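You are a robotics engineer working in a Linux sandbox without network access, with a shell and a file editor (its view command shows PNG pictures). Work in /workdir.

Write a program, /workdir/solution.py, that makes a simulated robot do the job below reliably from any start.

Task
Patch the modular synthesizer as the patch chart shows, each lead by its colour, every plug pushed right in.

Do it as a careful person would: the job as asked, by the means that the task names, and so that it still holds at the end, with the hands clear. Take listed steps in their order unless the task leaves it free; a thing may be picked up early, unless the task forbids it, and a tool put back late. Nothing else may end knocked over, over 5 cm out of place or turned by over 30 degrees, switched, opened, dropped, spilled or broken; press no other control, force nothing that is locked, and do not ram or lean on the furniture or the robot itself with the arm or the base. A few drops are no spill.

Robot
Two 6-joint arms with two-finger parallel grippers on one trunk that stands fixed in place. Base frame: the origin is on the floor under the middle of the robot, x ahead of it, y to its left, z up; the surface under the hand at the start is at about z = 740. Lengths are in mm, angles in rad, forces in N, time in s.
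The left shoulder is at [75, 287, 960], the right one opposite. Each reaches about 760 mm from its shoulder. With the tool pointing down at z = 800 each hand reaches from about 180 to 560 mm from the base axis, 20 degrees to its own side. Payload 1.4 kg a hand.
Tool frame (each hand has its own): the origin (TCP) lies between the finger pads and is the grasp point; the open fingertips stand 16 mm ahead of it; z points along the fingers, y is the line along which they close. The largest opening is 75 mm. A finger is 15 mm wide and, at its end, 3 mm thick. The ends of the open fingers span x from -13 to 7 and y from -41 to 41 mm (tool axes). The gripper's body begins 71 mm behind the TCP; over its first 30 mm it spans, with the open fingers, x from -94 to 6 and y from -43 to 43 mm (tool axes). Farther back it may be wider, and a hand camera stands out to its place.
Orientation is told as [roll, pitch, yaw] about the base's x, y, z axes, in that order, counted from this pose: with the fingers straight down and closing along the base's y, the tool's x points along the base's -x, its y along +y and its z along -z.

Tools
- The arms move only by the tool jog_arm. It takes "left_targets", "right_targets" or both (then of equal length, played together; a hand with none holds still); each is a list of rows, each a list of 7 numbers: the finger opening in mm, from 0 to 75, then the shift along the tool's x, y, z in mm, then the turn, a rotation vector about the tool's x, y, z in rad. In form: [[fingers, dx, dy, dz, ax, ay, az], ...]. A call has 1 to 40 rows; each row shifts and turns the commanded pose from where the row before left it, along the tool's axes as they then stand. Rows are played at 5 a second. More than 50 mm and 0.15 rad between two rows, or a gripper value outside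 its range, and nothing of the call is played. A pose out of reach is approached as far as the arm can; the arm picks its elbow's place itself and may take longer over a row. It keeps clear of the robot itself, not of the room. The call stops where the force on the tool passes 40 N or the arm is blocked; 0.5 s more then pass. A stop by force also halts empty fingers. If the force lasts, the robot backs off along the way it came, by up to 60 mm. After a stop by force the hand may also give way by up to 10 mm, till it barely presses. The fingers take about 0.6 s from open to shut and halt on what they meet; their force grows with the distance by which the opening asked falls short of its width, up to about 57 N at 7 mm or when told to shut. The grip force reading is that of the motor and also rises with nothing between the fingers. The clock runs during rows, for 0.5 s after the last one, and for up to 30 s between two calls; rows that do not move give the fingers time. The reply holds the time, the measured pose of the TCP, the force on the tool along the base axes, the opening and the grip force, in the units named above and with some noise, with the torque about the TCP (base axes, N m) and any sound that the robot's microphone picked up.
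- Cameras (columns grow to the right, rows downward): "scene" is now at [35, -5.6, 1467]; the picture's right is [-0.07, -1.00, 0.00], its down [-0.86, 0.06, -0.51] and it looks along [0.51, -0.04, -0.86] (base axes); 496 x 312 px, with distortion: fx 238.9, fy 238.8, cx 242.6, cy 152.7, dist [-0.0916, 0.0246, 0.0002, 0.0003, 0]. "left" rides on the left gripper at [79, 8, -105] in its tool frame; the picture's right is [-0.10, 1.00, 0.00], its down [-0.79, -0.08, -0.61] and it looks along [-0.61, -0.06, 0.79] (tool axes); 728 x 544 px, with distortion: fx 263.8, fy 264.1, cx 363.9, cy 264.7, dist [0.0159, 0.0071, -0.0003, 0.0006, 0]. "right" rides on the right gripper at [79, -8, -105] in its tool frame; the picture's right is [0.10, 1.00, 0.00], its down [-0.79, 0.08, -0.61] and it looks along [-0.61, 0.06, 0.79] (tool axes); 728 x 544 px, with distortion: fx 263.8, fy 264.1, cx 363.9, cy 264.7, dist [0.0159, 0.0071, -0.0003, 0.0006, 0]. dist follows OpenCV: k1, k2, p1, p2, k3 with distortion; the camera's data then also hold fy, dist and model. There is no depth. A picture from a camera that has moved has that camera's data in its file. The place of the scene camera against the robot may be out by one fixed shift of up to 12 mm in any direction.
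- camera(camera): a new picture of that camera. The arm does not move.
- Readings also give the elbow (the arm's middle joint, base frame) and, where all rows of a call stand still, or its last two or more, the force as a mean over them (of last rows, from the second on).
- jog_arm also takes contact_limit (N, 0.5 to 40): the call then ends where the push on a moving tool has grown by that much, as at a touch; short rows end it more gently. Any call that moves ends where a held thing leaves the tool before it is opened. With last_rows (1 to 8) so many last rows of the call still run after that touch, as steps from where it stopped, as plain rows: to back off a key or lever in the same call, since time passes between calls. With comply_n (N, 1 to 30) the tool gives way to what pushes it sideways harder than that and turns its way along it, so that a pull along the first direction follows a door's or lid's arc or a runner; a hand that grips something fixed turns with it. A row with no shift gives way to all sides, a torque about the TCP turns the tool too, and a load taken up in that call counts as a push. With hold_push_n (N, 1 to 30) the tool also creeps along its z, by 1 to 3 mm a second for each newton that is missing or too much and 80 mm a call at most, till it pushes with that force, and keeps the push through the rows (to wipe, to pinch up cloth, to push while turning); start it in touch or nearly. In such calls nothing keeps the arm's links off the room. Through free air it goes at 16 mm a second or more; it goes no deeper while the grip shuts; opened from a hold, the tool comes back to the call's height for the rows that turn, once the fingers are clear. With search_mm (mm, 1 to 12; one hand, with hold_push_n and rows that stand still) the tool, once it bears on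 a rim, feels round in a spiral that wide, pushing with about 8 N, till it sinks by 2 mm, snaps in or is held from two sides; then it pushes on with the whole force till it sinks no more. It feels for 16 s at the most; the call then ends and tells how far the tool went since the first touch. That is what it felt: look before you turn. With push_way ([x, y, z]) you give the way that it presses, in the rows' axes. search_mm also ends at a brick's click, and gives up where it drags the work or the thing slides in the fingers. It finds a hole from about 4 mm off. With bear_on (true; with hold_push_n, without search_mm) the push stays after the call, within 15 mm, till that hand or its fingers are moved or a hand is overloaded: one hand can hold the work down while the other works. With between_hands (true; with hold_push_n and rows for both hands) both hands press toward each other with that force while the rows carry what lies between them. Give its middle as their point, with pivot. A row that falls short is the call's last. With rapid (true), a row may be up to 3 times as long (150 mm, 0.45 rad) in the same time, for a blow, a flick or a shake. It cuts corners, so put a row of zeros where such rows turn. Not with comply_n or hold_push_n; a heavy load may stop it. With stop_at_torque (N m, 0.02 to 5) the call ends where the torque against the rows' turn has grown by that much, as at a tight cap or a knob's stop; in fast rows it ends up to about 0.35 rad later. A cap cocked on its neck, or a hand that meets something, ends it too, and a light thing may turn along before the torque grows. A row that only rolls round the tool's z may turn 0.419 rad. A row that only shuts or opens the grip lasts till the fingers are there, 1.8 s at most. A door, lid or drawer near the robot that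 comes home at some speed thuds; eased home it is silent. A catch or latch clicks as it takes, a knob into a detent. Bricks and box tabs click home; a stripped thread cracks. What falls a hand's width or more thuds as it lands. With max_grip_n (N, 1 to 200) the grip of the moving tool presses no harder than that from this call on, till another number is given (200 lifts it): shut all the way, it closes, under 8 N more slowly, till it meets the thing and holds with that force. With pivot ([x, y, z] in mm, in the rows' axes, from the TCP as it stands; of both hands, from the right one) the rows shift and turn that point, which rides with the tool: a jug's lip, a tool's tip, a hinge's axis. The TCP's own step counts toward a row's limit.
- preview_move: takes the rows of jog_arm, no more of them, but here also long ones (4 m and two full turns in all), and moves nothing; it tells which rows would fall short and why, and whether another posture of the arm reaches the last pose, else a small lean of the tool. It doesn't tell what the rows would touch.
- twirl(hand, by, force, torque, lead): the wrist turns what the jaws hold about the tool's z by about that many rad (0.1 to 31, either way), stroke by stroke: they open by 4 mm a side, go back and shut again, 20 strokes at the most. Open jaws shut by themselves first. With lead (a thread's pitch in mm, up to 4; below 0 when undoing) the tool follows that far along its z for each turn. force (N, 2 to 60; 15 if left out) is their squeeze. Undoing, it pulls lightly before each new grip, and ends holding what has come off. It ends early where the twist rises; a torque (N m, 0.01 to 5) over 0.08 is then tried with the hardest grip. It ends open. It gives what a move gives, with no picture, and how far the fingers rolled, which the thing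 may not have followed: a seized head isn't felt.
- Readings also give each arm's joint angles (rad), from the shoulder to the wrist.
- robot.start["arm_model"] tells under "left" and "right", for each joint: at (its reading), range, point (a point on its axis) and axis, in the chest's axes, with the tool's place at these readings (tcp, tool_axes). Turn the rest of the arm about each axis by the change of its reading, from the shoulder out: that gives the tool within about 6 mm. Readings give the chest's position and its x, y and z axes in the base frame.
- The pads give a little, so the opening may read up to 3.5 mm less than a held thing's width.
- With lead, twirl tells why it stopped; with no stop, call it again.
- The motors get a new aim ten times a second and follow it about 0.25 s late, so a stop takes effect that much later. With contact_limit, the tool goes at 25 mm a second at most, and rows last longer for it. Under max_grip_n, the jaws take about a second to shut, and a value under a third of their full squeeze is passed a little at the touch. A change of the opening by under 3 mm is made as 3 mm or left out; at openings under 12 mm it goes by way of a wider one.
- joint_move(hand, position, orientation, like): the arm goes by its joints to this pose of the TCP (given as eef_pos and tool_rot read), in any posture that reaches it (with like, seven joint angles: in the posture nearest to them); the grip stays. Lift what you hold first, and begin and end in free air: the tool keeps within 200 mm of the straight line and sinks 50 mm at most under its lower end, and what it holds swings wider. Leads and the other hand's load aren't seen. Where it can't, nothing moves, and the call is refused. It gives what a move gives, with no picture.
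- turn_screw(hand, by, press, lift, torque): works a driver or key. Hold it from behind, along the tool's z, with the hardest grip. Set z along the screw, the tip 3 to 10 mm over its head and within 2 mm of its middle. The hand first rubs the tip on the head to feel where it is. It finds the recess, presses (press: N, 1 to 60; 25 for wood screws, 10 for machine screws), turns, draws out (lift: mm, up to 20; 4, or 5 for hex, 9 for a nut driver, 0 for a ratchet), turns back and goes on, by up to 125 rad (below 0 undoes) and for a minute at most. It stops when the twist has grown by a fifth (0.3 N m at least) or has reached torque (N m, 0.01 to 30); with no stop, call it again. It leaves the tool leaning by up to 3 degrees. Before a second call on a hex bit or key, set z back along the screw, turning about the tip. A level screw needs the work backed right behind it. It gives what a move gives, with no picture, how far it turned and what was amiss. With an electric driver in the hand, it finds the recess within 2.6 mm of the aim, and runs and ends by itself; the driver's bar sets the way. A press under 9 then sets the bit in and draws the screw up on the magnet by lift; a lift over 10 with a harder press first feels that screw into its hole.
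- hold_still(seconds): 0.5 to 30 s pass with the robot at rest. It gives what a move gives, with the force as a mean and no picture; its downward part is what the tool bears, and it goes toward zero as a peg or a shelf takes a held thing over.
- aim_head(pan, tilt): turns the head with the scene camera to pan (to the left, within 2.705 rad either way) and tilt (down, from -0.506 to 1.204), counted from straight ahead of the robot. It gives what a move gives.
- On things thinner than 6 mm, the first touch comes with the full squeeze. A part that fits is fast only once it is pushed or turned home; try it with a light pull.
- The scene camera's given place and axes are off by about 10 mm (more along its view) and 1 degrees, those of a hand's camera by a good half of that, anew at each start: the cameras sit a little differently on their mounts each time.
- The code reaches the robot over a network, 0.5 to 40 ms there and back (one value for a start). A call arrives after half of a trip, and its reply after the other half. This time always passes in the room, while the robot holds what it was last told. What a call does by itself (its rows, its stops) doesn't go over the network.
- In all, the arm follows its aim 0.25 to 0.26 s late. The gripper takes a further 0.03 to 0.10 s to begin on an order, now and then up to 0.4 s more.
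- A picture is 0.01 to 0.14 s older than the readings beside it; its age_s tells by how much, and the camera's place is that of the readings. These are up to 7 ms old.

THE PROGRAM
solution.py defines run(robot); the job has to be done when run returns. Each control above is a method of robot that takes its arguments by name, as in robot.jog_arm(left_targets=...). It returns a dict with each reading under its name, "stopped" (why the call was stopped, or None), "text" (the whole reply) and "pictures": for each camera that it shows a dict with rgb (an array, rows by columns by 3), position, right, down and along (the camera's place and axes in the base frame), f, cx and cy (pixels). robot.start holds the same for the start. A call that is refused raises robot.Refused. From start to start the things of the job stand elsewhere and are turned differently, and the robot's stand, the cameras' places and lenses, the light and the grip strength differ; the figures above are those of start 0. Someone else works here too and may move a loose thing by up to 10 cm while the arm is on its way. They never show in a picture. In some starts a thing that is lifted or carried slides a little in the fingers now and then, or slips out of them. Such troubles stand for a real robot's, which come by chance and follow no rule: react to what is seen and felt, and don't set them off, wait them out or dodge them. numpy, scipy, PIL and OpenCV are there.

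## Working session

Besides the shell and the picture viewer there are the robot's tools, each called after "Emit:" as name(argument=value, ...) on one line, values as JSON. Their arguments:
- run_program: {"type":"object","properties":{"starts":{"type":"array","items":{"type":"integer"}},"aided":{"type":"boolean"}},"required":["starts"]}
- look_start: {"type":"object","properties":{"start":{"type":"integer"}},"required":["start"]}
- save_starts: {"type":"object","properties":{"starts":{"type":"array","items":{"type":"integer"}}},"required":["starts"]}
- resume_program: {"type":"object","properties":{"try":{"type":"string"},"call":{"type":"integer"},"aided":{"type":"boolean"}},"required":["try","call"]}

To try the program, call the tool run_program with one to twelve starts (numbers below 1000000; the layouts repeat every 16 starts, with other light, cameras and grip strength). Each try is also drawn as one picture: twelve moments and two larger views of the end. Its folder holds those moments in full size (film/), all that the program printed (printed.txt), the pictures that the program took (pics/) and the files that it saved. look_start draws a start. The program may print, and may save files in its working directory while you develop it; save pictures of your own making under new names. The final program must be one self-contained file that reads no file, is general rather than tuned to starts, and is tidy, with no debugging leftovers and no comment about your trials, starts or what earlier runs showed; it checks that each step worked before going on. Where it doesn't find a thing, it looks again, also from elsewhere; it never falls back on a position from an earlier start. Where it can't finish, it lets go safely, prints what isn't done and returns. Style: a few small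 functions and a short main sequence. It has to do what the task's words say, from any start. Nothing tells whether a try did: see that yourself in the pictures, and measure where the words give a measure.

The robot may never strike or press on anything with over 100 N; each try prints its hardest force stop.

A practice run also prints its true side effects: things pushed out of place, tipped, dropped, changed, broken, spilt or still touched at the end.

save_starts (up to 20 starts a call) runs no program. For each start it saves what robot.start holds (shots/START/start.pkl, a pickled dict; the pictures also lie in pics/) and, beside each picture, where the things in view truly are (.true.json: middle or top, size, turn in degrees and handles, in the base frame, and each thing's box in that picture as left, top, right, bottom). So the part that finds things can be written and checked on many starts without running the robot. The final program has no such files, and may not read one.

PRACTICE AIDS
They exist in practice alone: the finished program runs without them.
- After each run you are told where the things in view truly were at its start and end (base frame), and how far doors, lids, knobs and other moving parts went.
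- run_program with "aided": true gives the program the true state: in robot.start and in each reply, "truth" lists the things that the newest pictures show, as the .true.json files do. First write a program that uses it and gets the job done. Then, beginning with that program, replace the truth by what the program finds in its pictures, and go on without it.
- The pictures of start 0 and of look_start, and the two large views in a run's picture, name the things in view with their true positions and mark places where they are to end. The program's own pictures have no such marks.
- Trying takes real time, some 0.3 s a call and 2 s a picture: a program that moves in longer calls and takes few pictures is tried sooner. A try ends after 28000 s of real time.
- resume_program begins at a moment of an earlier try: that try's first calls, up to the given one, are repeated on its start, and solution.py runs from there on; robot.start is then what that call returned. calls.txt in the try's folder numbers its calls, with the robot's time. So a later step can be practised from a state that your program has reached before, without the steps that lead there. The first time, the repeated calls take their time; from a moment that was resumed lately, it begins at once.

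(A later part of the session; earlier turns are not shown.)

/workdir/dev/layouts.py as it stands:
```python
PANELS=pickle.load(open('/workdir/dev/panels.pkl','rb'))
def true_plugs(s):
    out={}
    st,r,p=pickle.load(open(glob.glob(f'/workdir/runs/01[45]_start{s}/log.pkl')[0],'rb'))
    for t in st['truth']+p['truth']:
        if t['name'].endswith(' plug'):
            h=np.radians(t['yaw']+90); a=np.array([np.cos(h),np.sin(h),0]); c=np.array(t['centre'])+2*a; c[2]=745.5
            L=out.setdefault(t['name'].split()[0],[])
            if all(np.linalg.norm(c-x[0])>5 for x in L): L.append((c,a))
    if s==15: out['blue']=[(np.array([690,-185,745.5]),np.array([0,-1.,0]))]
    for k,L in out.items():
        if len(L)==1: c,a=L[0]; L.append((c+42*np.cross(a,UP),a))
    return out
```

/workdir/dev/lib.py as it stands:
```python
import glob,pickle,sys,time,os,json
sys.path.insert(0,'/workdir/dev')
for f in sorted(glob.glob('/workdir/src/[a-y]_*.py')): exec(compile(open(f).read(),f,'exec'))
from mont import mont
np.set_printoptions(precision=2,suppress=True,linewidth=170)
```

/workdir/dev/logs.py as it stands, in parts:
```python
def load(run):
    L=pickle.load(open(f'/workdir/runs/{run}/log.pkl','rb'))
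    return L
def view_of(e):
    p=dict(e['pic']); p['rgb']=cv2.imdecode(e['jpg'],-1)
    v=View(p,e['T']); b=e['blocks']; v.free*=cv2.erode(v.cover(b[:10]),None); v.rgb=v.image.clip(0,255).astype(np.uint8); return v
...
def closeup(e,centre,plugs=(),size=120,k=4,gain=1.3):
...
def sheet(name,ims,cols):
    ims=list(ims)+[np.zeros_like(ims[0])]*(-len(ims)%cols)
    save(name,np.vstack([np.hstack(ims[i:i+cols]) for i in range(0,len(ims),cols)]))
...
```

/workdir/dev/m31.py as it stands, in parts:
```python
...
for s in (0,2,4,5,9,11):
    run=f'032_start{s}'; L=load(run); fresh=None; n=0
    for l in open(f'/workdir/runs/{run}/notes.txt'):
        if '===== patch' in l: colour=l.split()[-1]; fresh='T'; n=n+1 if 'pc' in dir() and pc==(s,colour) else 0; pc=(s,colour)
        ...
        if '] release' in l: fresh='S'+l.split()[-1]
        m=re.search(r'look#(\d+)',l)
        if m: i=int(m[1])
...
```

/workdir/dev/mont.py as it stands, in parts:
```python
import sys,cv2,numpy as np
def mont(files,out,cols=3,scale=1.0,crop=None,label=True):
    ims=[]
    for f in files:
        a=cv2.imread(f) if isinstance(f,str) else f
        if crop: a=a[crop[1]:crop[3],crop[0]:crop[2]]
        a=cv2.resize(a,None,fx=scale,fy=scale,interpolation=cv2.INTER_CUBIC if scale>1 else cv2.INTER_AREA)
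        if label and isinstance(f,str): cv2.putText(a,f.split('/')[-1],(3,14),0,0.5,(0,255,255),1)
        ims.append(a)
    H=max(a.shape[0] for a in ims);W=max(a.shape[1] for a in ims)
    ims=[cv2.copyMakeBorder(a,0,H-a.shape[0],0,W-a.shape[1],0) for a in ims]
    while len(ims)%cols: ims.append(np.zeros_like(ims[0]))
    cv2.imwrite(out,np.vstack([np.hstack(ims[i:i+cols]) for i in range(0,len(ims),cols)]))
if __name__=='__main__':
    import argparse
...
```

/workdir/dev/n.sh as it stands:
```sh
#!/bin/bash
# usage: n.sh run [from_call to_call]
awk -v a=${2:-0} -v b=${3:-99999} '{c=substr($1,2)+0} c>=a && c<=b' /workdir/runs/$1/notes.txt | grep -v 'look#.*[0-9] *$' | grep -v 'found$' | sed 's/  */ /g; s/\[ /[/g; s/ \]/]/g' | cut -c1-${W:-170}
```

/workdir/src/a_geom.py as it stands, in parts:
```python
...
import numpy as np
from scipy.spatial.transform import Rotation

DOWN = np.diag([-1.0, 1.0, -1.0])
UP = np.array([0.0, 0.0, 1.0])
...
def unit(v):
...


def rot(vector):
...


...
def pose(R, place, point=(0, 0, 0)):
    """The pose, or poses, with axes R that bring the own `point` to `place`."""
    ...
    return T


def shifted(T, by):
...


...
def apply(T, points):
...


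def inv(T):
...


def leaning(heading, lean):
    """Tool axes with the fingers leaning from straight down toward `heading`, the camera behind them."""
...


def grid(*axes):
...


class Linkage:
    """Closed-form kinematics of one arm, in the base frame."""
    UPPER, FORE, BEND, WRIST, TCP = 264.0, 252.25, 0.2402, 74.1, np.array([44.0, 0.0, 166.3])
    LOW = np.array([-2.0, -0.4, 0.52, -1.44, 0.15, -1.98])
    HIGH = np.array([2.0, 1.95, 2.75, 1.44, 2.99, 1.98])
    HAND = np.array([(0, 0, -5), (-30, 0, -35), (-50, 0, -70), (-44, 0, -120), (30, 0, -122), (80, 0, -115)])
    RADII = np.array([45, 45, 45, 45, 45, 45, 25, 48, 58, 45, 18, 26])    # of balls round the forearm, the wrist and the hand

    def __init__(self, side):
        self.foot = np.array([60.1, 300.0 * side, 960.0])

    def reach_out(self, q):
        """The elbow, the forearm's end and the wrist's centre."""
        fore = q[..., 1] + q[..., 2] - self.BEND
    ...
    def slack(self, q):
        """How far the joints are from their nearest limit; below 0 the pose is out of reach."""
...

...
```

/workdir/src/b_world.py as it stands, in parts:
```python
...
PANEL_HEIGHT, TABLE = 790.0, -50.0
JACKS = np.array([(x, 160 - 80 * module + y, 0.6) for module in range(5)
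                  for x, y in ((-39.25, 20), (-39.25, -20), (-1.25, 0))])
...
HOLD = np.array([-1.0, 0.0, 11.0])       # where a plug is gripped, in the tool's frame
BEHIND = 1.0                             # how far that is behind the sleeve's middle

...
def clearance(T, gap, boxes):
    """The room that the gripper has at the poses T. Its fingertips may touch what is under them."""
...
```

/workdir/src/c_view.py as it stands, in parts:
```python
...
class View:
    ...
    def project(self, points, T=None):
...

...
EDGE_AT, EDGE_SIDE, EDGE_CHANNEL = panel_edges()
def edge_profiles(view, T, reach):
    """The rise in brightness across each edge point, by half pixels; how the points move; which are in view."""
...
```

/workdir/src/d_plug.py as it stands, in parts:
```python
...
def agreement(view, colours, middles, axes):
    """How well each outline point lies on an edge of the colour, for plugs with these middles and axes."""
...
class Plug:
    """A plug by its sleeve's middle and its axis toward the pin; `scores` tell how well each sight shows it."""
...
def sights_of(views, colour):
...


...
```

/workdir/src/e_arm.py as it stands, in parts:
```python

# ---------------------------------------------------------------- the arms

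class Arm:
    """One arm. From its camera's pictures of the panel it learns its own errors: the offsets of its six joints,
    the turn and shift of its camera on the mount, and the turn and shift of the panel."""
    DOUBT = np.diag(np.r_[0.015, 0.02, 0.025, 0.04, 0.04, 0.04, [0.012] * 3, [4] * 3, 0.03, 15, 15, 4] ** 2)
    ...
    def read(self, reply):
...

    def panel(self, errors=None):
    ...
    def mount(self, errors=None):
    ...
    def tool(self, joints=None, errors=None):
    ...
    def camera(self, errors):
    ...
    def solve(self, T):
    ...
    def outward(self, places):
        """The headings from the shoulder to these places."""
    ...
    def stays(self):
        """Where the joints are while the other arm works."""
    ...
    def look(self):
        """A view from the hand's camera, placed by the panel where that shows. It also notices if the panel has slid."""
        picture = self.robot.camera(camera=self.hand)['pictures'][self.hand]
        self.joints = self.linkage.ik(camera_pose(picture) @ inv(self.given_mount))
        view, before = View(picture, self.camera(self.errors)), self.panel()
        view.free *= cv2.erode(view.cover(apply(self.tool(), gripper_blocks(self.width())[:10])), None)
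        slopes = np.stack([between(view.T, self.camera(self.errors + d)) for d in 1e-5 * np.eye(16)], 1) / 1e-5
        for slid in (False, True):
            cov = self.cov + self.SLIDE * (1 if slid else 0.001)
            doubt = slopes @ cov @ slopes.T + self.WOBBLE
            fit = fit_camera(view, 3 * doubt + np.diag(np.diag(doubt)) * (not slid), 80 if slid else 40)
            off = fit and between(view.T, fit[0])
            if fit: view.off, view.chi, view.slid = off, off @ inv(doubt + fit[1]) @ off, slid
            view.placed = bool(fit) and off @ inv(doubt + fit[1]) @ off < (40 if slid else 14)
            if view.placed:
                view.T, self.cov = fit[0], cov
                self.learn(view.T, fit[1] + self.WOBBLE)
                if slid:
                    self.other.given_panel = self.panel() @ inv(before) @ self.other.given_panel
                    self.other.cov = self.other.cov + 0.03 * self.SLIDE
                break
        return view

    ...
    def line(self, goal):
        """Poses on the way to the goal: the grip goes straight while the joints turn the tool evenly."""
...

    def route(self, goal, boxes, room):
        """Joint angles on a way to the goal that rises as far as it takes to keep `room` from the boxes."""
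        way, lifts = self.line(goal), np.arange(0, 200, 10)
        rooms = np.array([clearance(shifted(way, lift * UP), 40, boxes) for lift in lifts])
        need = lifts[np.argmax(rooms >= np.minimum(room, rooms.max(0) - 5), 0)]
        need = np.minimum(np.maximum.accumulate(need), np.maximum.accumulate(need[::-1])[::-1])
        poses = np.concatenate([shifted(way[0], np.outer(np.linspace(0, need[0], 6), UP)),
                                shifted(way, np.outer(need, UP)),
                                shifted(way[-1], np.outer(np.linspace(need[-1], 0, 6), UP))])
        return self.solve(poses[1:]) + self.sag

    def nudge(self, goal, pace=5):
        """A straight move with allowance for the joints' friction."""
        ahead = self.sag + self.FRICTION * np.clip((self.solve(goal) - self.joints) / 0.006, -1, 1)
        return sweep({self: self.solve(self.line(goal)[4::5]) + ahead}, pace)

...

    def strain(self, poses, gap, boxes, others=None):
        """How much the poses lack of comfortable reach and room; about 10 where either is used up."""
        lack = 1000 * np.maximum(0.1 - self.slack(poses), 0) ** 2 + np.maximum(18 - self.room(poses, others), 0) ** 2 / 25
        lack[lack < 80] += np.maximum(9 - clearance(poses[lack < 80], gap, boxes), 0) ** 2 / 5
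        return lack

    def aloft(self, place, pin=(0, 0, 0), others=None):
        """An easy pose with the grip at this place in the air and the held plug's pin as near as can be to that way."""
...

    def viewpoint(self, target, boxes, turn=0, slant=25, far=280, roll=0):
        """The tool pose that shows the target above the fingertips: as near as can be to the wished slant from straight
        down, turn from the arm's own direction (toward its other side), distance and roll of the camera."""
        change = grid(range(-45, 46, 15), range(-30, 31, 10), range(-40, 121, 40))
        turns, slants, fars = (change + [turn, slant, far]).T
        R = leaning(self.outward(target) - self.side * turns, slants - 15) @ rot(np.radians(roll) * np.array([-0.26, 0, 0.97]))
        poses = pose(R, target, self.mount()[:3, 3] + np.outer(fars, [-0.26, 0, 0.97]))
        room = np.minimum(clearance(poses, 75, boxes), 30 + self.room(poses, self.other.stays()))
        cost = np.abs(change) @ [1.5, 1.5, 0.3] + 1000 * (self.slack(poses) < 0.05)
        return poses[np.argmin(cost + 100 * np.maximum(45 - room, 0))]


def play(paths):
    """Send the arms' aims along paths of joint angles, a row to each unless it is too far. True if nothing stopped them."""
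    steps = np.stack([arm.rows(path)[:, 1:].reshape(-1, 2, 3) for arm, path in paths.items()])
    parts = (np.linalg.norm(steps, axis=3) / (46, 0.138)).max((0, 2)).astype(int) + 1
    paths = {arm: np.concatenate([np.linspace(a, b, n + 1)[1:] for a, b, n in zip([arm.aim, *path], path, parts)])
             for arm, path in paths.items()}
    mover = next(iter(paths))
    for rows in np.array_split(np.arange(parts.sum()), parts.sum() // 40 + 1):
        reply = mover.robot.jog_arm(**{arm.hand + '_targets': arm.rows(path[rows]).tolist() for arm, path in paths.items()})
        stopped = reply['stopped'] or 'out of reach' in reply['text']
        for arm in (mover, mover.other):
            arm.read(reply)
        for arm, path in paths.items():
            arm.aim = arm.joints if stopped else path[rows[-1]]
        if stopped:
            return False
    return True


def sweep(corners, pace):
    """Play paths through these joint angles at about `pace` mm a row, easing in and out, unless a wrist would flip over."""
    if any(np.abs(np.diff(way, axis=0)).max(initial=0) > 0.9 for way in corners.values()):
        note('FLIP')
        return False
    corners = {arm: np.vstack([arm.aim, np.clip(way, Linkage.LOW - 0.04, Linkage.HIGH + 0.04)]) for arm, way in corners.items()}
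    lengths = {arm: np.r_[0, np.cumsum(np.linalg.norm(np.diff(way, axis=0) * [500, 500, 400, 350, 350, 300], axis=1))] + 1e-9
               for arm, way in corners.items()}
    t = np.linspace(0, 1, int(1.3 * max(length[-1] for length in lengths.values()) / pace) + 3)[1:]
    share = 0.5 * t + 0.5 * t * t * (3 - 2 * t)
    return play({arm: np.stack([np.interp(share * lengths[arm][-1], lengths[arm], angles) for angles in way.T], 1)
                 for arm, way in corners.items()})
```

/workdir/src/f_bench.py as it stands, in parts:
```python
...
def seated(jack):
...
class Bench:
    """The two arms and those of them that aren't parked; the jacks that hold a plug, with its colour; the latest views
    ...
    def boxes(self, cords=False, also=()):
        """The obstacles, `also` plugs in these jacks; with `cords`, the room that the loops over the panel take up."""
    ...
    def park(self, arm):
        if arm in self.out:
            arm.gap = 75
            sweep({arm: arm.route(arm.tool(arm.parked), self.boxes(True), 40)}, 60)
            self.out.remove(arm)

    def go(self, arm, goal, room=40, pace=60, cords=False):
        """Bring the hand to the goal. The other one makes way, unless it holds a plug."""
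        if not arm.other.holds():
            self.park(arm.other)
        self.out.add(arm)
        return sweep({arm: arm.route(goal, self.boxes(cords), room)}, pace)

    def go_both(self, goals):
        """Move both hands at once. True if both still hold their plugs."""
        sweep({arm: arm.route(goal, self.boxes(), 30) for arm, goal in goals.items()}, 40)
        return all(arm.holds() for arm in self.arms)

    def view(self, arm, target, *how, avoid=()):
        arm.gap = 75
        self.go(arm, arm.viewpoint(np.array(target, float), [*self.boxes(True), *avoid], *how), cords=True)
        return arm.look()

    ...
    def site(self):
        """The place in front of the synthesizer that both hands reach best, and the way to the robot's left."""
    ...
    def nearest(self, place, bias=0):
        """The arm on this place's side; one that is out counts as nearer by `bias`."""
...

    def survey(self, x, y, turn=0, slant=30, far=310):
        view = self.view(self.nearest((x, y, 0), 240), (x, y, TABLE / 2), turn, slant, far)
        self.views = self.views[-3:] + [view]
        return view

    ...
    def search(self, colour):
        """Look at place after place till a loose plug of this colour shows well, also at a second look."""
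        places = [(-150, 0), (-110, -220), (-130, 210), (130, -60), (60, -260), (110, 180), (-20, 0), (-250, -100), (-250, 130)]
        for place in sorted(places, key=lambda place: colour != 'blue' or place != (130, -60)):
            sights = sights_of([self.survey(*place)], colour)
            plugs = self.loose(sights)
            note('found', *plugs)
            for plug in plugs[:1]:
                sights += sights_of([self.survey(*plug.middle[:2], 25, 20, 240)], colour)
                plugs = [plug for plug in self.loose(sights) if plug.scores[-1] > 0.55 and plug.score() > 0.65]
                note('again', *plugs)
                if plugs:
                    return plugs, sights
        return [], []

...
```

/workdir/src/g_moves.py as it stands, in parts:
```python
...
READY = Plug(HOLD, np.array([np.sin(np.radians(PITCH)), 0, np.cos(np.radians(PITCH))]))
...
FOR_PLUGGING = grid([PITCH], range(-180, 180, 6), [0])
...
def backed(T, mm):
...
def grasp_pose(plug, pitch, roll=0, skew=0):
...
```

```bash
cd /workdir && W=150 dev/n.sh 032_start11 297 351 | head -17; echo; W=150 dev/n.sh 032_start9 316 373 | head -17; echo;  W=150 dev/n.sh 032_start0 442 479; echo; W=150 dev/n.sh 032_start4 72 86;  W=150 dev/n.sh 032_start0 587 602; W=150 dev/n.sh 032_start5 188 212
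```

```text
[297 829s] down P([3.3 0.9 11.5] [87 0 49] [27 27 77]) gap 9.6
[297 829s] ===== plug_in yellow
[297 829s] plan 1.0 [('right', 8), ('left', 1)]
[301 839s] stereo P([0.7 -0. 13.4] [87 0 50] []) P([1.4 0. 13.5] [89 -4 46] [51 47])
[301 839s] true [-1. -1. 0.] tilt 20 est 22
[301 839s] stereo P([3.3 0. 11.5] [87 0 49] []) P([1.6 1. 13.5] [83 -1 55] [12 45])
[301 839s] true [-4. -3.5 2.] tilt 23 est 16
[304 848s] true [-5.6 -2.5 0.3] tilt 6 est 2
[304 848s] held P([1.8 1.8 13.3] [84 0 55] [78]) strain 0.0
[313 862s] trail [-7.5 1.2 -2.1] [-4.6 0.4 -1.7] [-1.8 0.4 -1.9] [0.8 0.2 -1.9] [3.6 0.9 -1.7]
[315 864s] true [-5.3 -2.4 1.8] tilt 9 est 1
[315 864s] held P([2.8 1.6 14.1] [84 0 55] [81]) strain 0.0
[323 877s] trail [-10.5 0.2 -3.6] [-5.1 0.1 -3.3] [-0.4 -0.3 -3.] [4.2 0. -3.] [7.4 0.9 -4.2]
[325 880s] true [-5.8 -4.1 1.] tilt 8 est 1
[325 880s] held P([1.9 1.5 13.5] [84 0 55] [83]) strain 0.0
[334 895s] trail [-8.4 -0.9 -2.7] [-4.5 -1.5 -2.2] [-0.2 -1.3 -2.2] [2.9 -1.6 -2.2] [5.8 -1.3 -2.2]
[336 898s] true [-5.5 -3.5 1.2] tilt 8 est 0

[316 971s] down P([-8.6 -14.4 18.7] [83 -7 55] [23 24 80]) gap 9.2
[316 971s] ===== plug_in yellow
[316 971s] plan 0.3 [('right', 8), ('left', 1)]
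[320 981s] stereo P([-0.5 0. 13.1] [87 0 50] []) P([1. -0.3 13.3] [90 -3 44] [46 30])
[320 981s] true [-0.1 -0.9 0.2] tilt 21 est 23
[320 981s] stereo P([-8.6 -0. 18.7] [84 0 55] []) P([-6.7 0.2 17.] [87 0 49] [65 45])
[320 981s] true [0. -1.1 0.2] tilt 26 est 26
[323 991s] true [-0.6 -0.6 0.4] tilt 4 est 4
[323 991s] held P([-5.8 -0.9 17.] [87 -1 49] [61]) strain 0.0
[332 1009s] trail [-10.6 3.5 -1.6] [-8.2 1.6 -1.5] [-4.9 2.2 -1.4] [-1.6 2. -1.6] [0.8 1.8 -1.5]
[334 1011s] true [-1.1 -1.2 -0.2] tilt 10 est 4
[334 1011s] held P([-5.9 1.8 17.4] [87 1 48] [62]) strain 0.0
[343 1028s] trail [-14. 2.1 -2.3] [-10.7 0.9 -2.3] [-6.4 1.1 -2.3] [-2.6 1. -2.4] [1.4 1.2 -2.8]
[345 1031s] true [-1.3 -2.2 -0.8] tilt 19 est 4
[345 1031s] held P([-6.5 1.1 17.1] [87 2 48] [62]) strain 0.0
[354 1048s] trail [-15.1 -0.3 -2.8] [-11.1 -1. -2.6] [-7.2 -1.1 -2.8] [-3.2 -1.2 -2.7] [-0.5 -1. -3.3]
[356 1051s] true [-0.7 -1.9 -0.9] tilt 23 est 4

[442 1229s] ===== second yellow
[446 1242s] look#108 l (74, 190, 0) UNPLACED
[446 1242s] true [2.3 1.5 -0.4] tilt 15 est 2
[446 1242s] held P([-2.5 -2.1 13.1] [95 2 31] [65]) strain 5.8
[455 1257s] trail [-8. -0.2 -2.8] [-7.3 0.3 -2.8] [-6.9 -0.7 -2.7] [-6.6 -0.4 -2.9] [-6.5 -0.6 -3.1]
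[456 1263s] push [-6.8 -1.3 -4.] [-0.7 -2.1 -0.]
[458 1267s] look#109 l (86, 190, 0) UNPLACED
[458 1267s] true [1.9 1.9 -1.3] tilt 17 est 1
[458 1267s] held P([-2.5 -2.2 13.] [95 2 31] [57]) strain 5.9
[462 1276s] trail [-9.3 -0.8 -1.] [-7.4 -0.3 -2.7]
[463 1282s] push [-6.7 -1.3 -4.1] [-0.5 -2. -0.1]
[465 1286s] look#110 l (97, 190, 0) UNPLACED
[465 1286s] true [2.4 1.2 -1.6] tilt 16 est 1
[465 1286s] held P([-2.4 -2.1 13.1] [95 2 31] [49]) strain 5.7
[470 1296s] trail [-8.7 -2.8 -1.5] [-7.3 -0.8 -2.8] [-6.6 -1.4 -3.1]
[471 1302s] push [-6.6 -1.1 -4.6] [-0.6 -1.9 0.2]
[472 1307s] push [-6.5 -1.2 -4.5] [-0.6 -2.2 0.1]
[475 1313s] STOP ['l'] ['stopped in row 9 (left hand): the force on the tool passed its limit at 40 N (the readings are from after the stop); the comm
[475 1313s] push [-8.9 -0.9 -14.7] [1.2 -1. 0.4]
[478 1319s] look#111 l (56, 190, 0) UNPLACED
[479 1324s] ===== patch pink

[72 190s] down P([-1.3 -1.6 10.9] [87 -1 50] [21 21 20 87]) gap 9.8
[72 190s] ===== plug_in blue
[72 190s] plan 0.0 [('left', 4), ('right', 11)]
[76 200s] stereo P([-1.2 -0. 12.5] [86 0 50] []) P([-0.1 -0.8 10.6] [97 1 23] [11 76])
[76 200s] true [-1.7 1.1 0.6] tilt 17 est 36
[76 200s] stereo P([-1.3 -0. 10.9] [87 0 50] []) P([0.2 0.7 9.6] [92 -2 39] [55 73])
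[76 200s] true [0.2 -0.9 0.3] tilt 28 est 27
[79 210s] look#24 l (68, 184, 0) UNPLACED
[79 210s] true [-1. 0.4 -0.8] tilt 18 est 1
[79 210s] held P([-0.4 -0.6 10.5] [97 0 23] [81]) strain 38.3
[86 241s] ===== patch blue
[587 1628s] down P([0.2 1.1 10.6] [87 0 50] [10 10 81]) gap 9.9
[587 1628s] ===== plug_in green
[587 1628s] plan 0.0 [('left', 10), ('right', 12)]
[591 1638s] stereo P([0.2 0. 10.6] [87 0 50] []) P([-3.5 -2.5 3.] [98 -1 22] [3 66])
[591 1638s] true [-0.2 2.9 0.3] tilt 31 est 37
[591 1638s] stereo P([-3.2 0. 10.8] [86 0 50] []) P([-1.8 1.6 9.4] [88 -2 48] [41 67])
[591 1638s] true [-0.6 1.9 0.3] tilt 22 est 21
[594 1648s] look#141 l (1, 95, 0) UNPLACED
[594 1648s] true [-2.9 1.2 -5.5] tilt 6 est 0
[594 1648s] held P([-4.3 -2.5 2.8] [98 0 22] [72]) strain 92.4
[602 1681s] ===== patch green
[188 484s] down P([-2.9 1.8 10.4] [86 0 50] [26 28 84]) gap 9.9
[188 484s] ===== plug_in red
[188 484s] plan 0.0 [('left', 0), ('right', 5)]
[192 494s] stereo P([-2.9 0. 10.4] [86 0 50] []) P([-5.8 -0.4 6.6] [87 -1 50] [4 85])
[192 494s] true [-0.7 2.2 0.5] tilt 23 est 21
[192 494s] stereo P([-0.3 0. 19.7] [86 0 50] []) P([5.3 2. 22.8] [93 2 37] [49 86])
[192 494s] true [-0.8 0.4 1.2] tilt 18 est 27
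[195 502s] true [0.2 0.1 -0.3] tilt 3 est 0
[195 502s] held P([-5.8 -0.7 6.5] [87 -2 50] [86]) strain 0.0
[203 516s] trail [-6. -0.7 -0.5] [-1.9 -0.1 0.1] [1.3 -1.1 -0.8] [1.6 -0.6 -2.9]
[204 521s] push [1. -2.3 -11.] [-0.6 -0.4 -0.9]
[205 527s] push [0.9 -2.6 -11.5] [-0.3 -0.8 -0.2]
[208 536s] push [3.2 -2.6 -11.2] [-0.6 -0.6 -0.2]
[211 542s] standing? 0 [-0.2 -0.5 1.6] [0.8]
[212 546s] ===== second red
```

```bash
cd /workdir
python - <<'E'
import re
p='/workdir/src/a_geom.py'; s=open(p).read()
s=s.replace("from scipy.spatial.transform import Rotation\n","from scipy.sparse.csgraph import dijkstra\nfrom scipy.spatial.distance import cdist\nfrom scipy.spatial.transform import Rotation\n")
s=s.replace("""    HAND = np.array([(0, 0, -5)""","""    LEVERS = np.array([500, 500, 400, 350, 350, 300])    # about how far the hand goes for each joint's radian
    HAND = np.array([(0, 0, -5)""")
open(p,'w').write(s)
p='/workdir/src/b_world.py'; s=open(p).read()
s=s.replace("BEHIND = 1.0  ","BEHIND = 2.5  ")
open(p,'w').write(s)
p='/workdir/src/e_arm.py'; s=open(p).read()
a=s.index("    def route("); b=s.index("    def nudge(")
s=s[:a]+'''    def route(self, goal, boxes, room, others):
        """Joint angles on a way to the goal, with such detours back, sideways and up as keep the strain low."""
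        steps = grid(range(13), range(3), range(-1, 3), range(7)).astype(int)
        poses = shifted(self.line(goal)[2 * steps[:, 0]], steps[:, 1:] * [-55, 55 * self.side, 30] @ self.panel()[:3, :3])
        way, strain = self.solve(poses), self.strain(poses, self.gap, boxes, others, room)
        lengths = (1 + cdist(way * Linkage.LEVERS, way * Linkage.LEVERS)) * (cdist(steps, steps, 'chebyshev') == 1)
        start, end = np.flatnonzero(~steps[:, 1:].any(1))[[0, -1]]
        after = dijkstra(lengths * (1 + strain + strain[:, None]), indices=end, return_predecessors=True)[1]
        path = [after[start]]
        while path[-1] != end:
            path.append(after[path[-1]])
        return way[path] + self.sag

'''+s[b:]
s=s.replace('''    def strain(self, poses, gap, boxes, others=None):''','''    def strain(self, poses, gap, boxes, others=None, room=9):''')
s=s.replace("np.maximum(9 - clearance(poses[lack < 80], gap, boxes), 0) ** 2 / 5","16 * np.maximum(1 - clearance(poses[lack < 80], gap, boxes) / room, 0) ** 2")
s=s.replace("np.diff(way, axis=0) * [500, 500, 400, 350, 350, 300]","np.diff(way, axis=0) * Linkage.LEVERS")
a=s.index("    def viewpoint("); b=s.index("def play(")
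s=s[:a]+'''    def viewpoint(self, target, boxes, unlike, turn=0, slant=25, far=280, roll=0):
        """The tool pose that shows the target above the fingertips, from elsewhere than the views that it is to be
        `unlike`, and as near as can be to the wished turn from the arm's own direction (toward its other side),
        slant from straight down, distance and roll of the camera."""
        change = grid(range(-60, 61, 15), range(-30, 31, 10), range(-40, 121, 40))
        turns, slants, fars = (change + [turn, slant, far]).T
        R = leaning(self.outward(target) - self.side * turns, slants - 15) @ rot(np.radians(roll) * GAZE)
        poses = pose(R, target, self.mount()[:3, 3] + np.outer(fars, GAZE))
        room = np.minimum(clearance(poses, 75, boxes), 30 + self.room(poses, self.other.stays()))
        cost = np.abs(change) @ [1.5, 1.5, 0.3] + 1000 * (self.slack(poses) < 0.05) + 100 * np.maximum(45 - room, 0)
        for view in unlike:
            cost += 300 * np.maximum(0.6 - np.linalg.norm(R @ GAZE - unit(target - view.T[:3, 3]), axis=1), 0)
        return poses[np.argmin(cost)]


'''+s[b:]
s=s.replace("for slid in (False, True):","for slid, limit in ((False, 14), (True, 40), (False, 40)):").replace("< (40 if slid else 14)","< limit")
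s=s.replace("# ---------------------------------------------------------------- the arms\n","# ---------------------------------------------------------------- the arms\n\nGAZE = np.array([-0.26, 0, 0.97])    # from a hand's camera to the clear middle of its view, in the tool's frame\n\n")
open(p,'w').write(s)

p='/workdir/src/f_bench.py'; s=open(p).read()
s=s.replace("arm.route(arm.tool(arm.parked), self.boxes(True), 40)","arm.route(arm.tool(arm.parked), self.boxes(True), 40, arm.other.joints)")
s=s.replace('''    def go(self, arm, goal, room=40, pace=60, cords=False):''','''    def go(self, arm, goal, room=40, pace=60, cords=False, avoid=()):''')
s=s.replace("arm.route(goal, self.boxes(cords), room)","arm.route(goal, [*self.boxes(cords), *avoid], room, arm.other.joints)")
s=s.replace("arm.route(goal, self.boxes(), 30) for","arm.route(goal, self.boxes(), 30, None) for")
s=s.replace('''    def view(self, arm, target, *how, avoid=()):
        arm.gap = 75
        self.go(arm, arm.viewpoint(np.array(target, float), [*self.boxes(True), *avoid], *how), cords=True)
''','''    def view(self, arm, target, *how, avoid=(), unlike=()):
        arm.gap = 75
        self.go(arm, arm.viewpoint(np.array(target, float), [*self.boxes(True), *avoid], unlike, *how), cords=True, avoid=avoid)
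''')
s=s.replace('''    def survey(self, x, y, turn=0, slant=30, far=310):
        view = self.view(self.nearest((x, y, 0), 240), (x, y, TABLE / 2), turn, slant, far)''','''    def survey(self, x, y, turn=0, slant=30, far=310, unlike=()):
        view = self.view(self.nearest((x, y, 0), 240), (x, y, TABLE / 2), turn, slant, far, unlike=unlike)''')
s=s.replace("self.survey(*plug.middle[:2], 25, 20, 240)","self.survey(*plug.middle[:2], 25, 20, 240, self.views[-1:])")
open(p,'w').write(s)
E
cat > dev/m34.py <<'E'
exec(open('/workdir/dev/lib.py').read()); exec(open('/workdir/dev/layouts.py').read())
def note(*a): pass
np.set_printoptions(precision=0,suppress=True)
class R: start=pickle.load(open('/workdir/shots/0/start.pkl','rb'))
b=Bench(R); rng=np.random.default_rng(1)
class V: pass
for s in (2,9):
  P=PANELS[s].copy(); P[2,3]=790
  for a in b.arms: a.given_panel=P; a.joints=a.parked
  for X,H in ((-150,320),(-150,400),(-110,400),(-150,460),(-110,460),(-70,460)):
    up,lo=b.arms; up.held=READY; up.gap=0; up.reply=dict(up.reply,left_finger_gap=9.6)
    top=b.site()[0]*[0,1,0]+[X,0,H]; U=up.aloft(top,UP); up.joints=up.solve(U); ax=U[:3,:3]@READY.axis
    exp=top-60*ax*[1,1,0]-285*UP; av=[(p-(40,40,40),p+(40,40,40)) for p in np.linspace(exp,top,5)]
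    vs=[]
    for turn in (0,30):
        T=lo.viewpoint(exp,b.boxes()+av,vs,turn,60,240); v=V(); v.T=T@lo.mount(); vs.append(v)
    r=[v.T[:3,3]-exp for v in vs]
    ok=[]
    for tilt in (7,35):
      for phi in range(0,360,45):
        pl=Plug(exp+rng.normal(size=3)*15,rot(UP*np.radians(phi))@np.array([np.sin(np.radians(tilt)),0,-np.cos(np.radians(tilt))]))
        roll=FOR_PLUGGING[:,1]; G=grasp_pose(pl,*FOR_PLUGGING.T); st=lo.strain(G,60,b.boxes(),up.joints)+lo.strain(backed(G,45),60,b.boxes(),up.joints)/2
        ok.append(f'{(st<5).sum()*6}'+(f'/{np.abs(roll[st<5]).max(initial=0):.0f}' if tilt>10 else ''))
    print(s,X,H,'up',(up.joints*100).round(),(ax*100).round(),'base',round(np.degrees(np.arccos(unit(r[0])@unit(r[1])))),np.linalg.norm(r,axis=1),ok[0],*ok[8:])
t=time.time(); w=lo.route(T,b.boxes(True)+av,30,up.joints); print(time.time()-t,len(w))
E
python dev/m34.py
```

```text
2 -150 320 up [-99. -32. 259. -70. 140. 183.] [95. 21. 22.] base 34 [281. 321.] 48 24/60 12/114 0/0 36/132 90/108 42/66 0/0 30/60
2 -150 400 up [-114.  -30.  225.  -37.   98.  183.] [86. 45. 22.] base 33 [281. 281.] 60 30/72 12/120 12/72 24/126 66/102 6/54 0/0 42/78
2 -110 400 up [-90. -30. 224. -37. 141. 183.] [93. 28. 22.] base 33 [281. 241.] 66 36/84 30/132 18/72 90/126 72/102 12/54 30/72 90/126
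2 -150 460 up [-114.  -31.  201.  -13.   98.  183.] [86. 45. 22.] base 33 [281. 241.] 42 24/66 12/120 0/0 24/132 66/96 12/42 0/0 6/48
2 -110 460 up [-90. -30. 201. -13. 141. 183.] [93. 28. 22.] base 33 [281. 241.] 84 36/78 24/132 36/90 60/126 66/90 18/48 0/0 102/126
2 -70 460 up [-83. -19. 192. -16. 143. 183.] [92. 33. 22.] base 33 [281. 241.] 132 48/102 72/144 48/96 90/126 66/90 0/0 18/72 96/132
9 -150 320 up [-85. -10. 243. -75. 143. 183.] [92. 32. 22.] base 29 [241. 281.] 48 36/84 6/120 12/66 84/120 78/102 6/54 0/0 48/84
9 -150 400 up [-85. -22. 218. -40. 143. 183.] [92. 32. 22.] base 33 [321. 241.] 150 48/96 48/132 36/90 90/132 60/96 0/0 0/0 90/132
9 -110 400 up [-78.  -9. 208. -42. 144. 183.] [90. 36. 22.] base 29 [241. 281.] 144 48/102 60/138 48/102 84/126 60/90 0/0 0/0 96/138
9 -150 460 up [-85. -22. 195. -16. 143. 183.] [92. 32. 22.] base 33 [321. 241.] 132 72/156 90/150 54/114 90/126 60/90 0/0 0/0 96/132
9 -110 460 up [-78. -11. 185. -18. 144. 183.] [90. 36. 22.] base 29 [241. 281.] 126 66/114 96/156 54/162 96/126 48/84 0/0 0/0 96/138
9 -70 460 up [-72.   2. 174. -18. 145. 183.] [89. 40. 22.] base 39 [321. 281.] 144 78/168 138/168 102/156 78/126 48/84 0/0 0/0 108/144
0.25641679763793945 12
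```

```bash
cd /workdir && python - <<'E'
exec(open('/workdir/dev/lib.py').read()); exec(open('/workdir/dev/logs.py').read())
L=load('032_start9')
for e in L:
    if e['call']>480: print(e['call'],[(t['centre'],t['tilt']) for t in e['truth'] if t['name']=='pink plug' and t['centre'][2]<815],[t['centre'][2] for t in e['truth'] if t['name'].startswith('mod')], [t['centre'][2] for t in e['truth'] if t['name']=='green plug'])
E
W=140 dev/n.sh 032_start9 500 568 | grep -v 'found\|again\|hanging\|strain' | tail -22
```

```text
485 [([522.0, -103.0, 801.0], 1)] [770.0] [746.0, 746.0]
490 [([522.0, -103.0, 801.0], 1)] [770.0] [746.0, 746.0]
502 [([496.0, 39.0, 803.0], 1), ([522.0, -103.0, 801.0], 0)] [770.0] [746.0, 746.0]
505 [([496.0, 39.0, 803.0], 1), ([522.0, -103.0, 801.0], 0)] [770.0] [746.0, 746.0]
507 [([496.0, 39.0, 803.0], 1), ([522.0, -103.0, 801.0], 0)] [] [746.0, 746.0]
509 [([496.0, 39.0, 803.0], 1), ([522.0, -103.0, 801.0], 0)] [] [746.0, 746.0]
521 [([496.0, 39.0, 803.0], 1), ([522.0, -103.0, 801.0], 0)] [770.0] [1103.0, 805.0]
523 [([496.0, 39.0, 803.0], 1), ([522.0, -103.0, 801.0], 0)] [770.0] [1102.0, 805.0]
525 [([496.0, 39.0, 803.0], 1), ([522.0, -103.0, 801.0], 0)] [770.0] [1102.0, 805.0]
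527 [([496.0, 39.0, 803.0], 1), ([522.0, -103.0, 801.0], 0)] [770.0] [1102.0, 805.0]
536 [([496.0, 39.0, 803.0], 1), ([522.0, -103.0, 801.0], 0)] [770.0] [904.0, 898.0]
537 [([496.0, 39.0, 803.0], 1), ([522.0, -103.0, 801.0], 0)] [770.0] [904.0, 898.0]
540 [([496.0, 39.0, 803.0], 1), ([522.0, -103.0, 801.0], 0)] [770.0] [831.0, 931.0]
551 [([496.0, 39.0, 803.0], 1), ([522.0, -103.0, 801.0], 0)] [770.0] [801.0, 930.0]
556 [([496.0, 39.0, 803.0], 1), ([522.0, -103.0, 801.0], 0)] [770.0] [801.0, 828.0]
567 [([496.0, 39.0, 803.0], 0), ([522.0, -103.0, 801.0], 0)] [770.0] [801.0, 801.0]
[527 1498s] close P([-163.3 -113.3 17.7] [9 9 -99] [19 19 19 81])
[527 1498s] true [-0.5 -1.6 -0.3] tilt 6 est 7
[533 1516s] down P([-6.8 -4.4 13.6] [85 -1 52] [19 19 19 81]) gap 9.5
[533 1516s] ===== plug_in green
[533 1516s] plan 0.0 [('left', 10), ('right', 12)]
[537 1526s] stereo P([-0.5 -0. 12.2] [87 0 50] []) P([1.6 -0.8 13.5] [89 2 45] [51 51])
[537 1526s] true [-0.3 -1.4 1.1] tilt 21 est 22
[537 1526s] stereo P([-6.8 -0. 13.6] [85 0 52] []) P([-7. -0.4 15.] [92 -1 38] [68 67])
[537 1526s] true [-0.4 -0.7 0.2] tilt 30 est 29
[540 1535s] true [0.9 0.8 0.1] tilt 3 est 1
[547 1548s] trail [-6.5 -0. -1.4] [-3.5 0.1 -1.] [-0.3 -1.1 -3.3]
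[548 1554s] ['heard: snap']
[548 1554s] push [0.4 -1.2 -14.1] [-0.9 -0.5 -0.1]
[551 1561s] standing? 10 [-0.2 -0.3 6.8] [0.6]
[552 1565s] ===== second green
[556 1579s] look#119 r (109, 190, 0) UNPLACED
[556 1579s] true [0.6 -2.1 1.] tilt 2 est 1
[563 1593s] trail [-6. 0.8 -1.5] [-2.6 0.4 -0.8] [0.4 0.5 -2.6]
[564 1598s] ['heard: snap']
[564 1598s] push [0.3 1.4 -13.7] [-0.7 -0.7 0.5]
[567 1605s] look#120 r (91, 190, 0) UNPLACED
[568 1609s] ===== end {5: 'red', 0: 'red', 14: 'pink', 7: 'pink', 10: 'green', 12: 'green'}
```

```bash
cd /workdir && awk '{c=substr($1,2)+0} c>=486 && c<=503' runs/032_start9/notes.txt | sed 's/  */ /g' | cut -c1-150; python - <<'E'
exec(open('/workdir/dev/lib.py').read()); exec(open('/workdir/dev/logs.py').read())
ims=[]
for run,i in (('032_start9',119),('032_start0',61),('032_start9',120),('032_start9',118)):
    e=load(run)[i]; v=view_of(e); im=cv2.resize(cv2.convertScaleAbs(v.rgb,alpha=1.4),None,fx=2,fy=2,interpolation=cv2.INTER_CUBIC)
    rise,_,seen=edge_profiles(v,v.T,4); pk=rise.argmax(1); 
    for p,s,r,k in zip(v.project(EDGE_AT),seen,rise.max(1),pk):
        if s: cv2.circle(im,tuple((p*2+.5).astype(int).tolist()),1,(0,255,0) if r>.15 and abs(k-8)<=3 else (255,255,0) if r>.15 else (255,0,0),-1)
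    c=v.project(np.zeros(3)); print(run,i,v.T[:3,3],c)
    y=int(np.clip(2*c[1]-110,0,1088-220)); ims.append(im[y:y+220][::-1,::-1])
sheet('a.png',ims,1)
E
```

```text
[486 1387s] ===== second pink
[490 1399s] look#106 l (113, 149, 3) [ 0.4 0. -0.4 -0.5 -0. 0. ] 4 
[490 1399s] true [-3.6 1.2 1.4] tilt 4 est 1
[490 1399s] held P([-4.5 -1.7 9. ] [81 1 58] [75]) strain 0.0
[498 1413s] trail [-6.1 0.6 -2. ] [-1.3 0.5 -1.4] [ 1.9 0.6 -1.3] [ 4.5 -0. -2.1] [ 5.8 -0.1 -4.3]
[499 1419s] ['heard: snap']
[499 1419s] push [ 4.7 -1. -13.2] [-0.8 -0.1 -0.2]
[502 1426s] look#107 l (137, 177, 0) [ 0.1 0.1 -0.1 1.2 1.7 -0.5] 3 
[502 1426s] standing? 7 [0.1 0.3 0.5] [0.9]
[503 1429s] ===== patch green
032_start9 119 [-153.57 -230.78   12.73] [454.38 189.65]
032_start0 61 [-112.76   -7.34   38.42] [173.04  86.02]
032_start9 120 [-200.14 -265.75   10.94] [435.76 186.32]
032_start9 118 [-202.49   20.29   24.16] [541.01 163.45]
```

View /workdir/v/a.png

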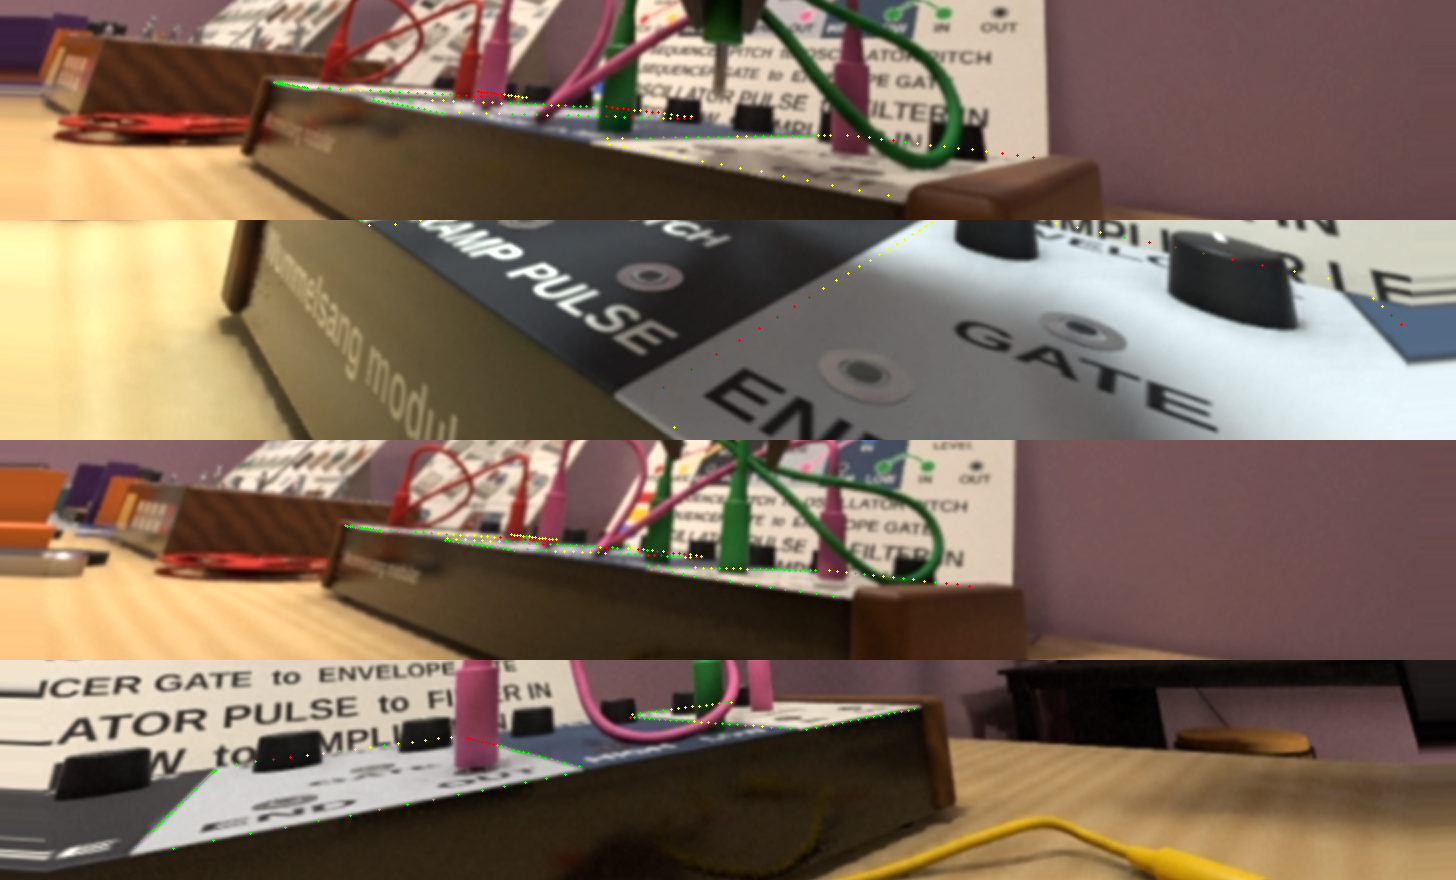

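```bash
cd /workdir && python - <<'E'
exec(open('/workdir/dev/lib.py').read()); exec(open('/workdir/dev/logs.py').read())
import re
def note(*a): pass
ims=[]
for s in (9,5,2):
    run=f'032_start{s}'; L=load(run)
    for l in open(f'/workdir/runs/{run}/notes.txt'):
        if '===== patch' in l: colour=l.split()[-1]
        m=re.search(r'look#(\d+)',l)
        if m: i=int(m[1])
        if 'standing?' in l:
            j=int(l.split('standing?')[1].split()[0]); e=L[i]; z=[t['centre'][2] for t in e['truth'] if t['name']==colour+' plug' and np.linalg.norm((apply(inv(e['panel']),np.array(t['centre']))-JACKS[j])[:2])<8]
            v=view_of(e); sg=sights_of([v],colour); d=np.arange(-2,8,.5); A=agreement(*sg[0],seated(j).middle+np.outer(d,UP),np.tile(-UP,(len(d),1)))
            print(s,j,z,l.split('standing?')[1].strip(),'end',d[A[:,12:18].mean(1).argmax()],'tail',d[A[:,18:].mean(1).argmax()])
            im=closeup(e,JACKS[j]+10*UP,[seated(j)],56,4,1.5)[::-1,::-1].copy(); cv2.putText(im,f'{s} {j} {z[0]:.0f}',(4,16),0,0.55,(255,255,0),2); ims.append(im)
sheet('a.png',ims,7)
E
```

```text
9 5 [] 5 [-0.4  0.3  0.4] [0.9] end 0.5 tail 1.5Traceback (most recent call last):
  File "<stdin>", line 15, in <module>
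IndexError: list index out of range
```

View /workdir/v/a.png

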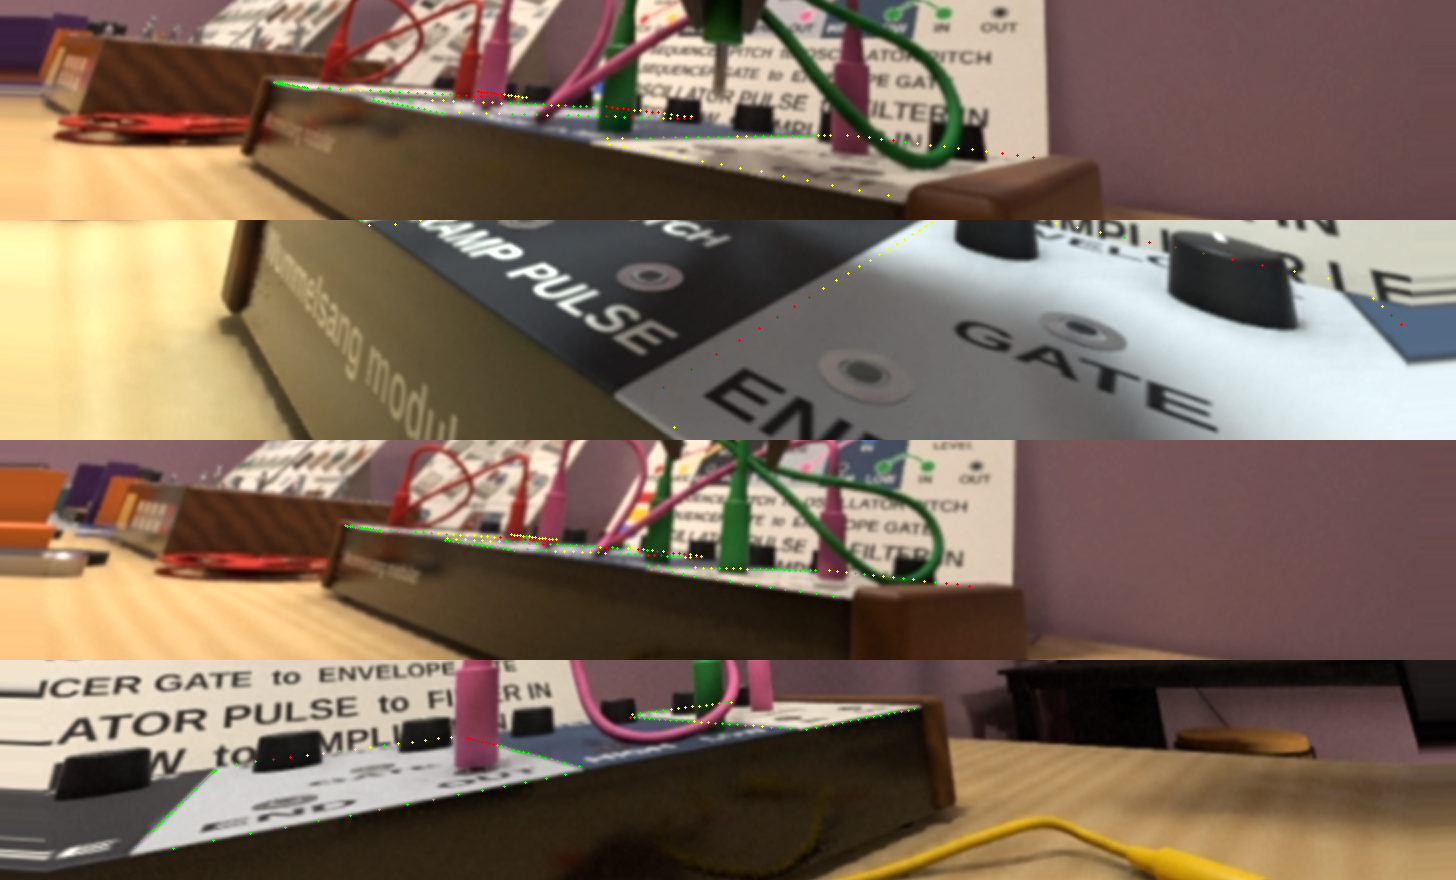

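```bash
cd /workdir && cat > dev/m35.py <<'E'
exec(open('/workdir/dev/lib.py').read()); exec(open('/workdir/dev/logs.py').read())
import re
def note(*a): pass
ims=[]
for s in (9,5,2):
    run=f'032_start{s}'; L=load(run)
    for l in open(f'/workdir/runs/{run}/notes.txt'):
        if '===== patch' in l: colour=l.split()[-1]
        m=re.search(r'look#(\d+)',l)
        if m: i=int(m[1])
        if 'standing?' in l:
            j=int(l.split('standing?')[1].split()[0]); e=L[i]; z=[t['centre'][2] for t in e['truth'] if t['name']==colour+' plug' and np.linalg.norm((apply(inv(e['panel']),np.array(t['centre']))-JACKS[j])[:2])<25]
            v=view_of(e); sg=sights_of([v],colour); d=np.arange(-2,8,.5); A=agreement(*sg[0],seated(j).middle+np.outer(d,UP),np.tile(-UP,(len(d),1)))
            print(s,j,z,l.split('standing?')[1].strip(),'end',d[A[:,12:18].mean(1).argmax()],'tail',d[A[:,18:].mean(1).argmax()])
            im=closeup(e,JACKS[j]+10*UP,[seated(j)],56,4,1.5)[::-1,::-1].copy(); cv2.putText(im,f'{s} {j} {z}',(4,16),0,0.55,(255,255,0),2); ims.append(im)
sheet('a.png',ims,7)
E
python dev/m35.py
```

```text
9 5 [801.0] 5 [-0.4  0.3  0.4] [0.9] end 0.5 tail 1.5
9 0 [801.0] 0 [0.1 1.  0.4] [0.8] end 0.5 tail -2.0
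9 14 [801.0] 14 [ 0.  -0.   0.4] [0.9] end 0.5 tail 0.0
9 7 [803.0] 7 [0.1 0.3 0.5] [0.9] end 0.5 tail -2.0
9 10 [801.0] 10 [-0.2 -0.3  6.8] [0.6] end 7.5 tail 2.0
5 0 [803.0] 0 [-0.2 -0.5  1.6] [0.8] end 1.0 tail 4.5
5 5 [801.0] 5 [-0.1  0.1  0.5] [0.8] end 0.5 tail -1.5
5 8 [801.0] 8 [-0.5  0.7  0.4] [0.8] end 0.5 tail 1.5
5 1 [801.0] 1 [-0.  -0.2  0.4] [0.9] end 0.5 tail -1.0
5 10 [801.0] 10 [-1.  -1.   0.4] [0.7] end 0.5 tail 1.0
2 14 [801.0] 14 [ 0.1 -0.4  0.5] [0.8] end 0.5 tail -2.0
2 7 [801.0] 7 [-0.1 -0.1  0.5] [0.8] end 0.5 tail 2.5
```

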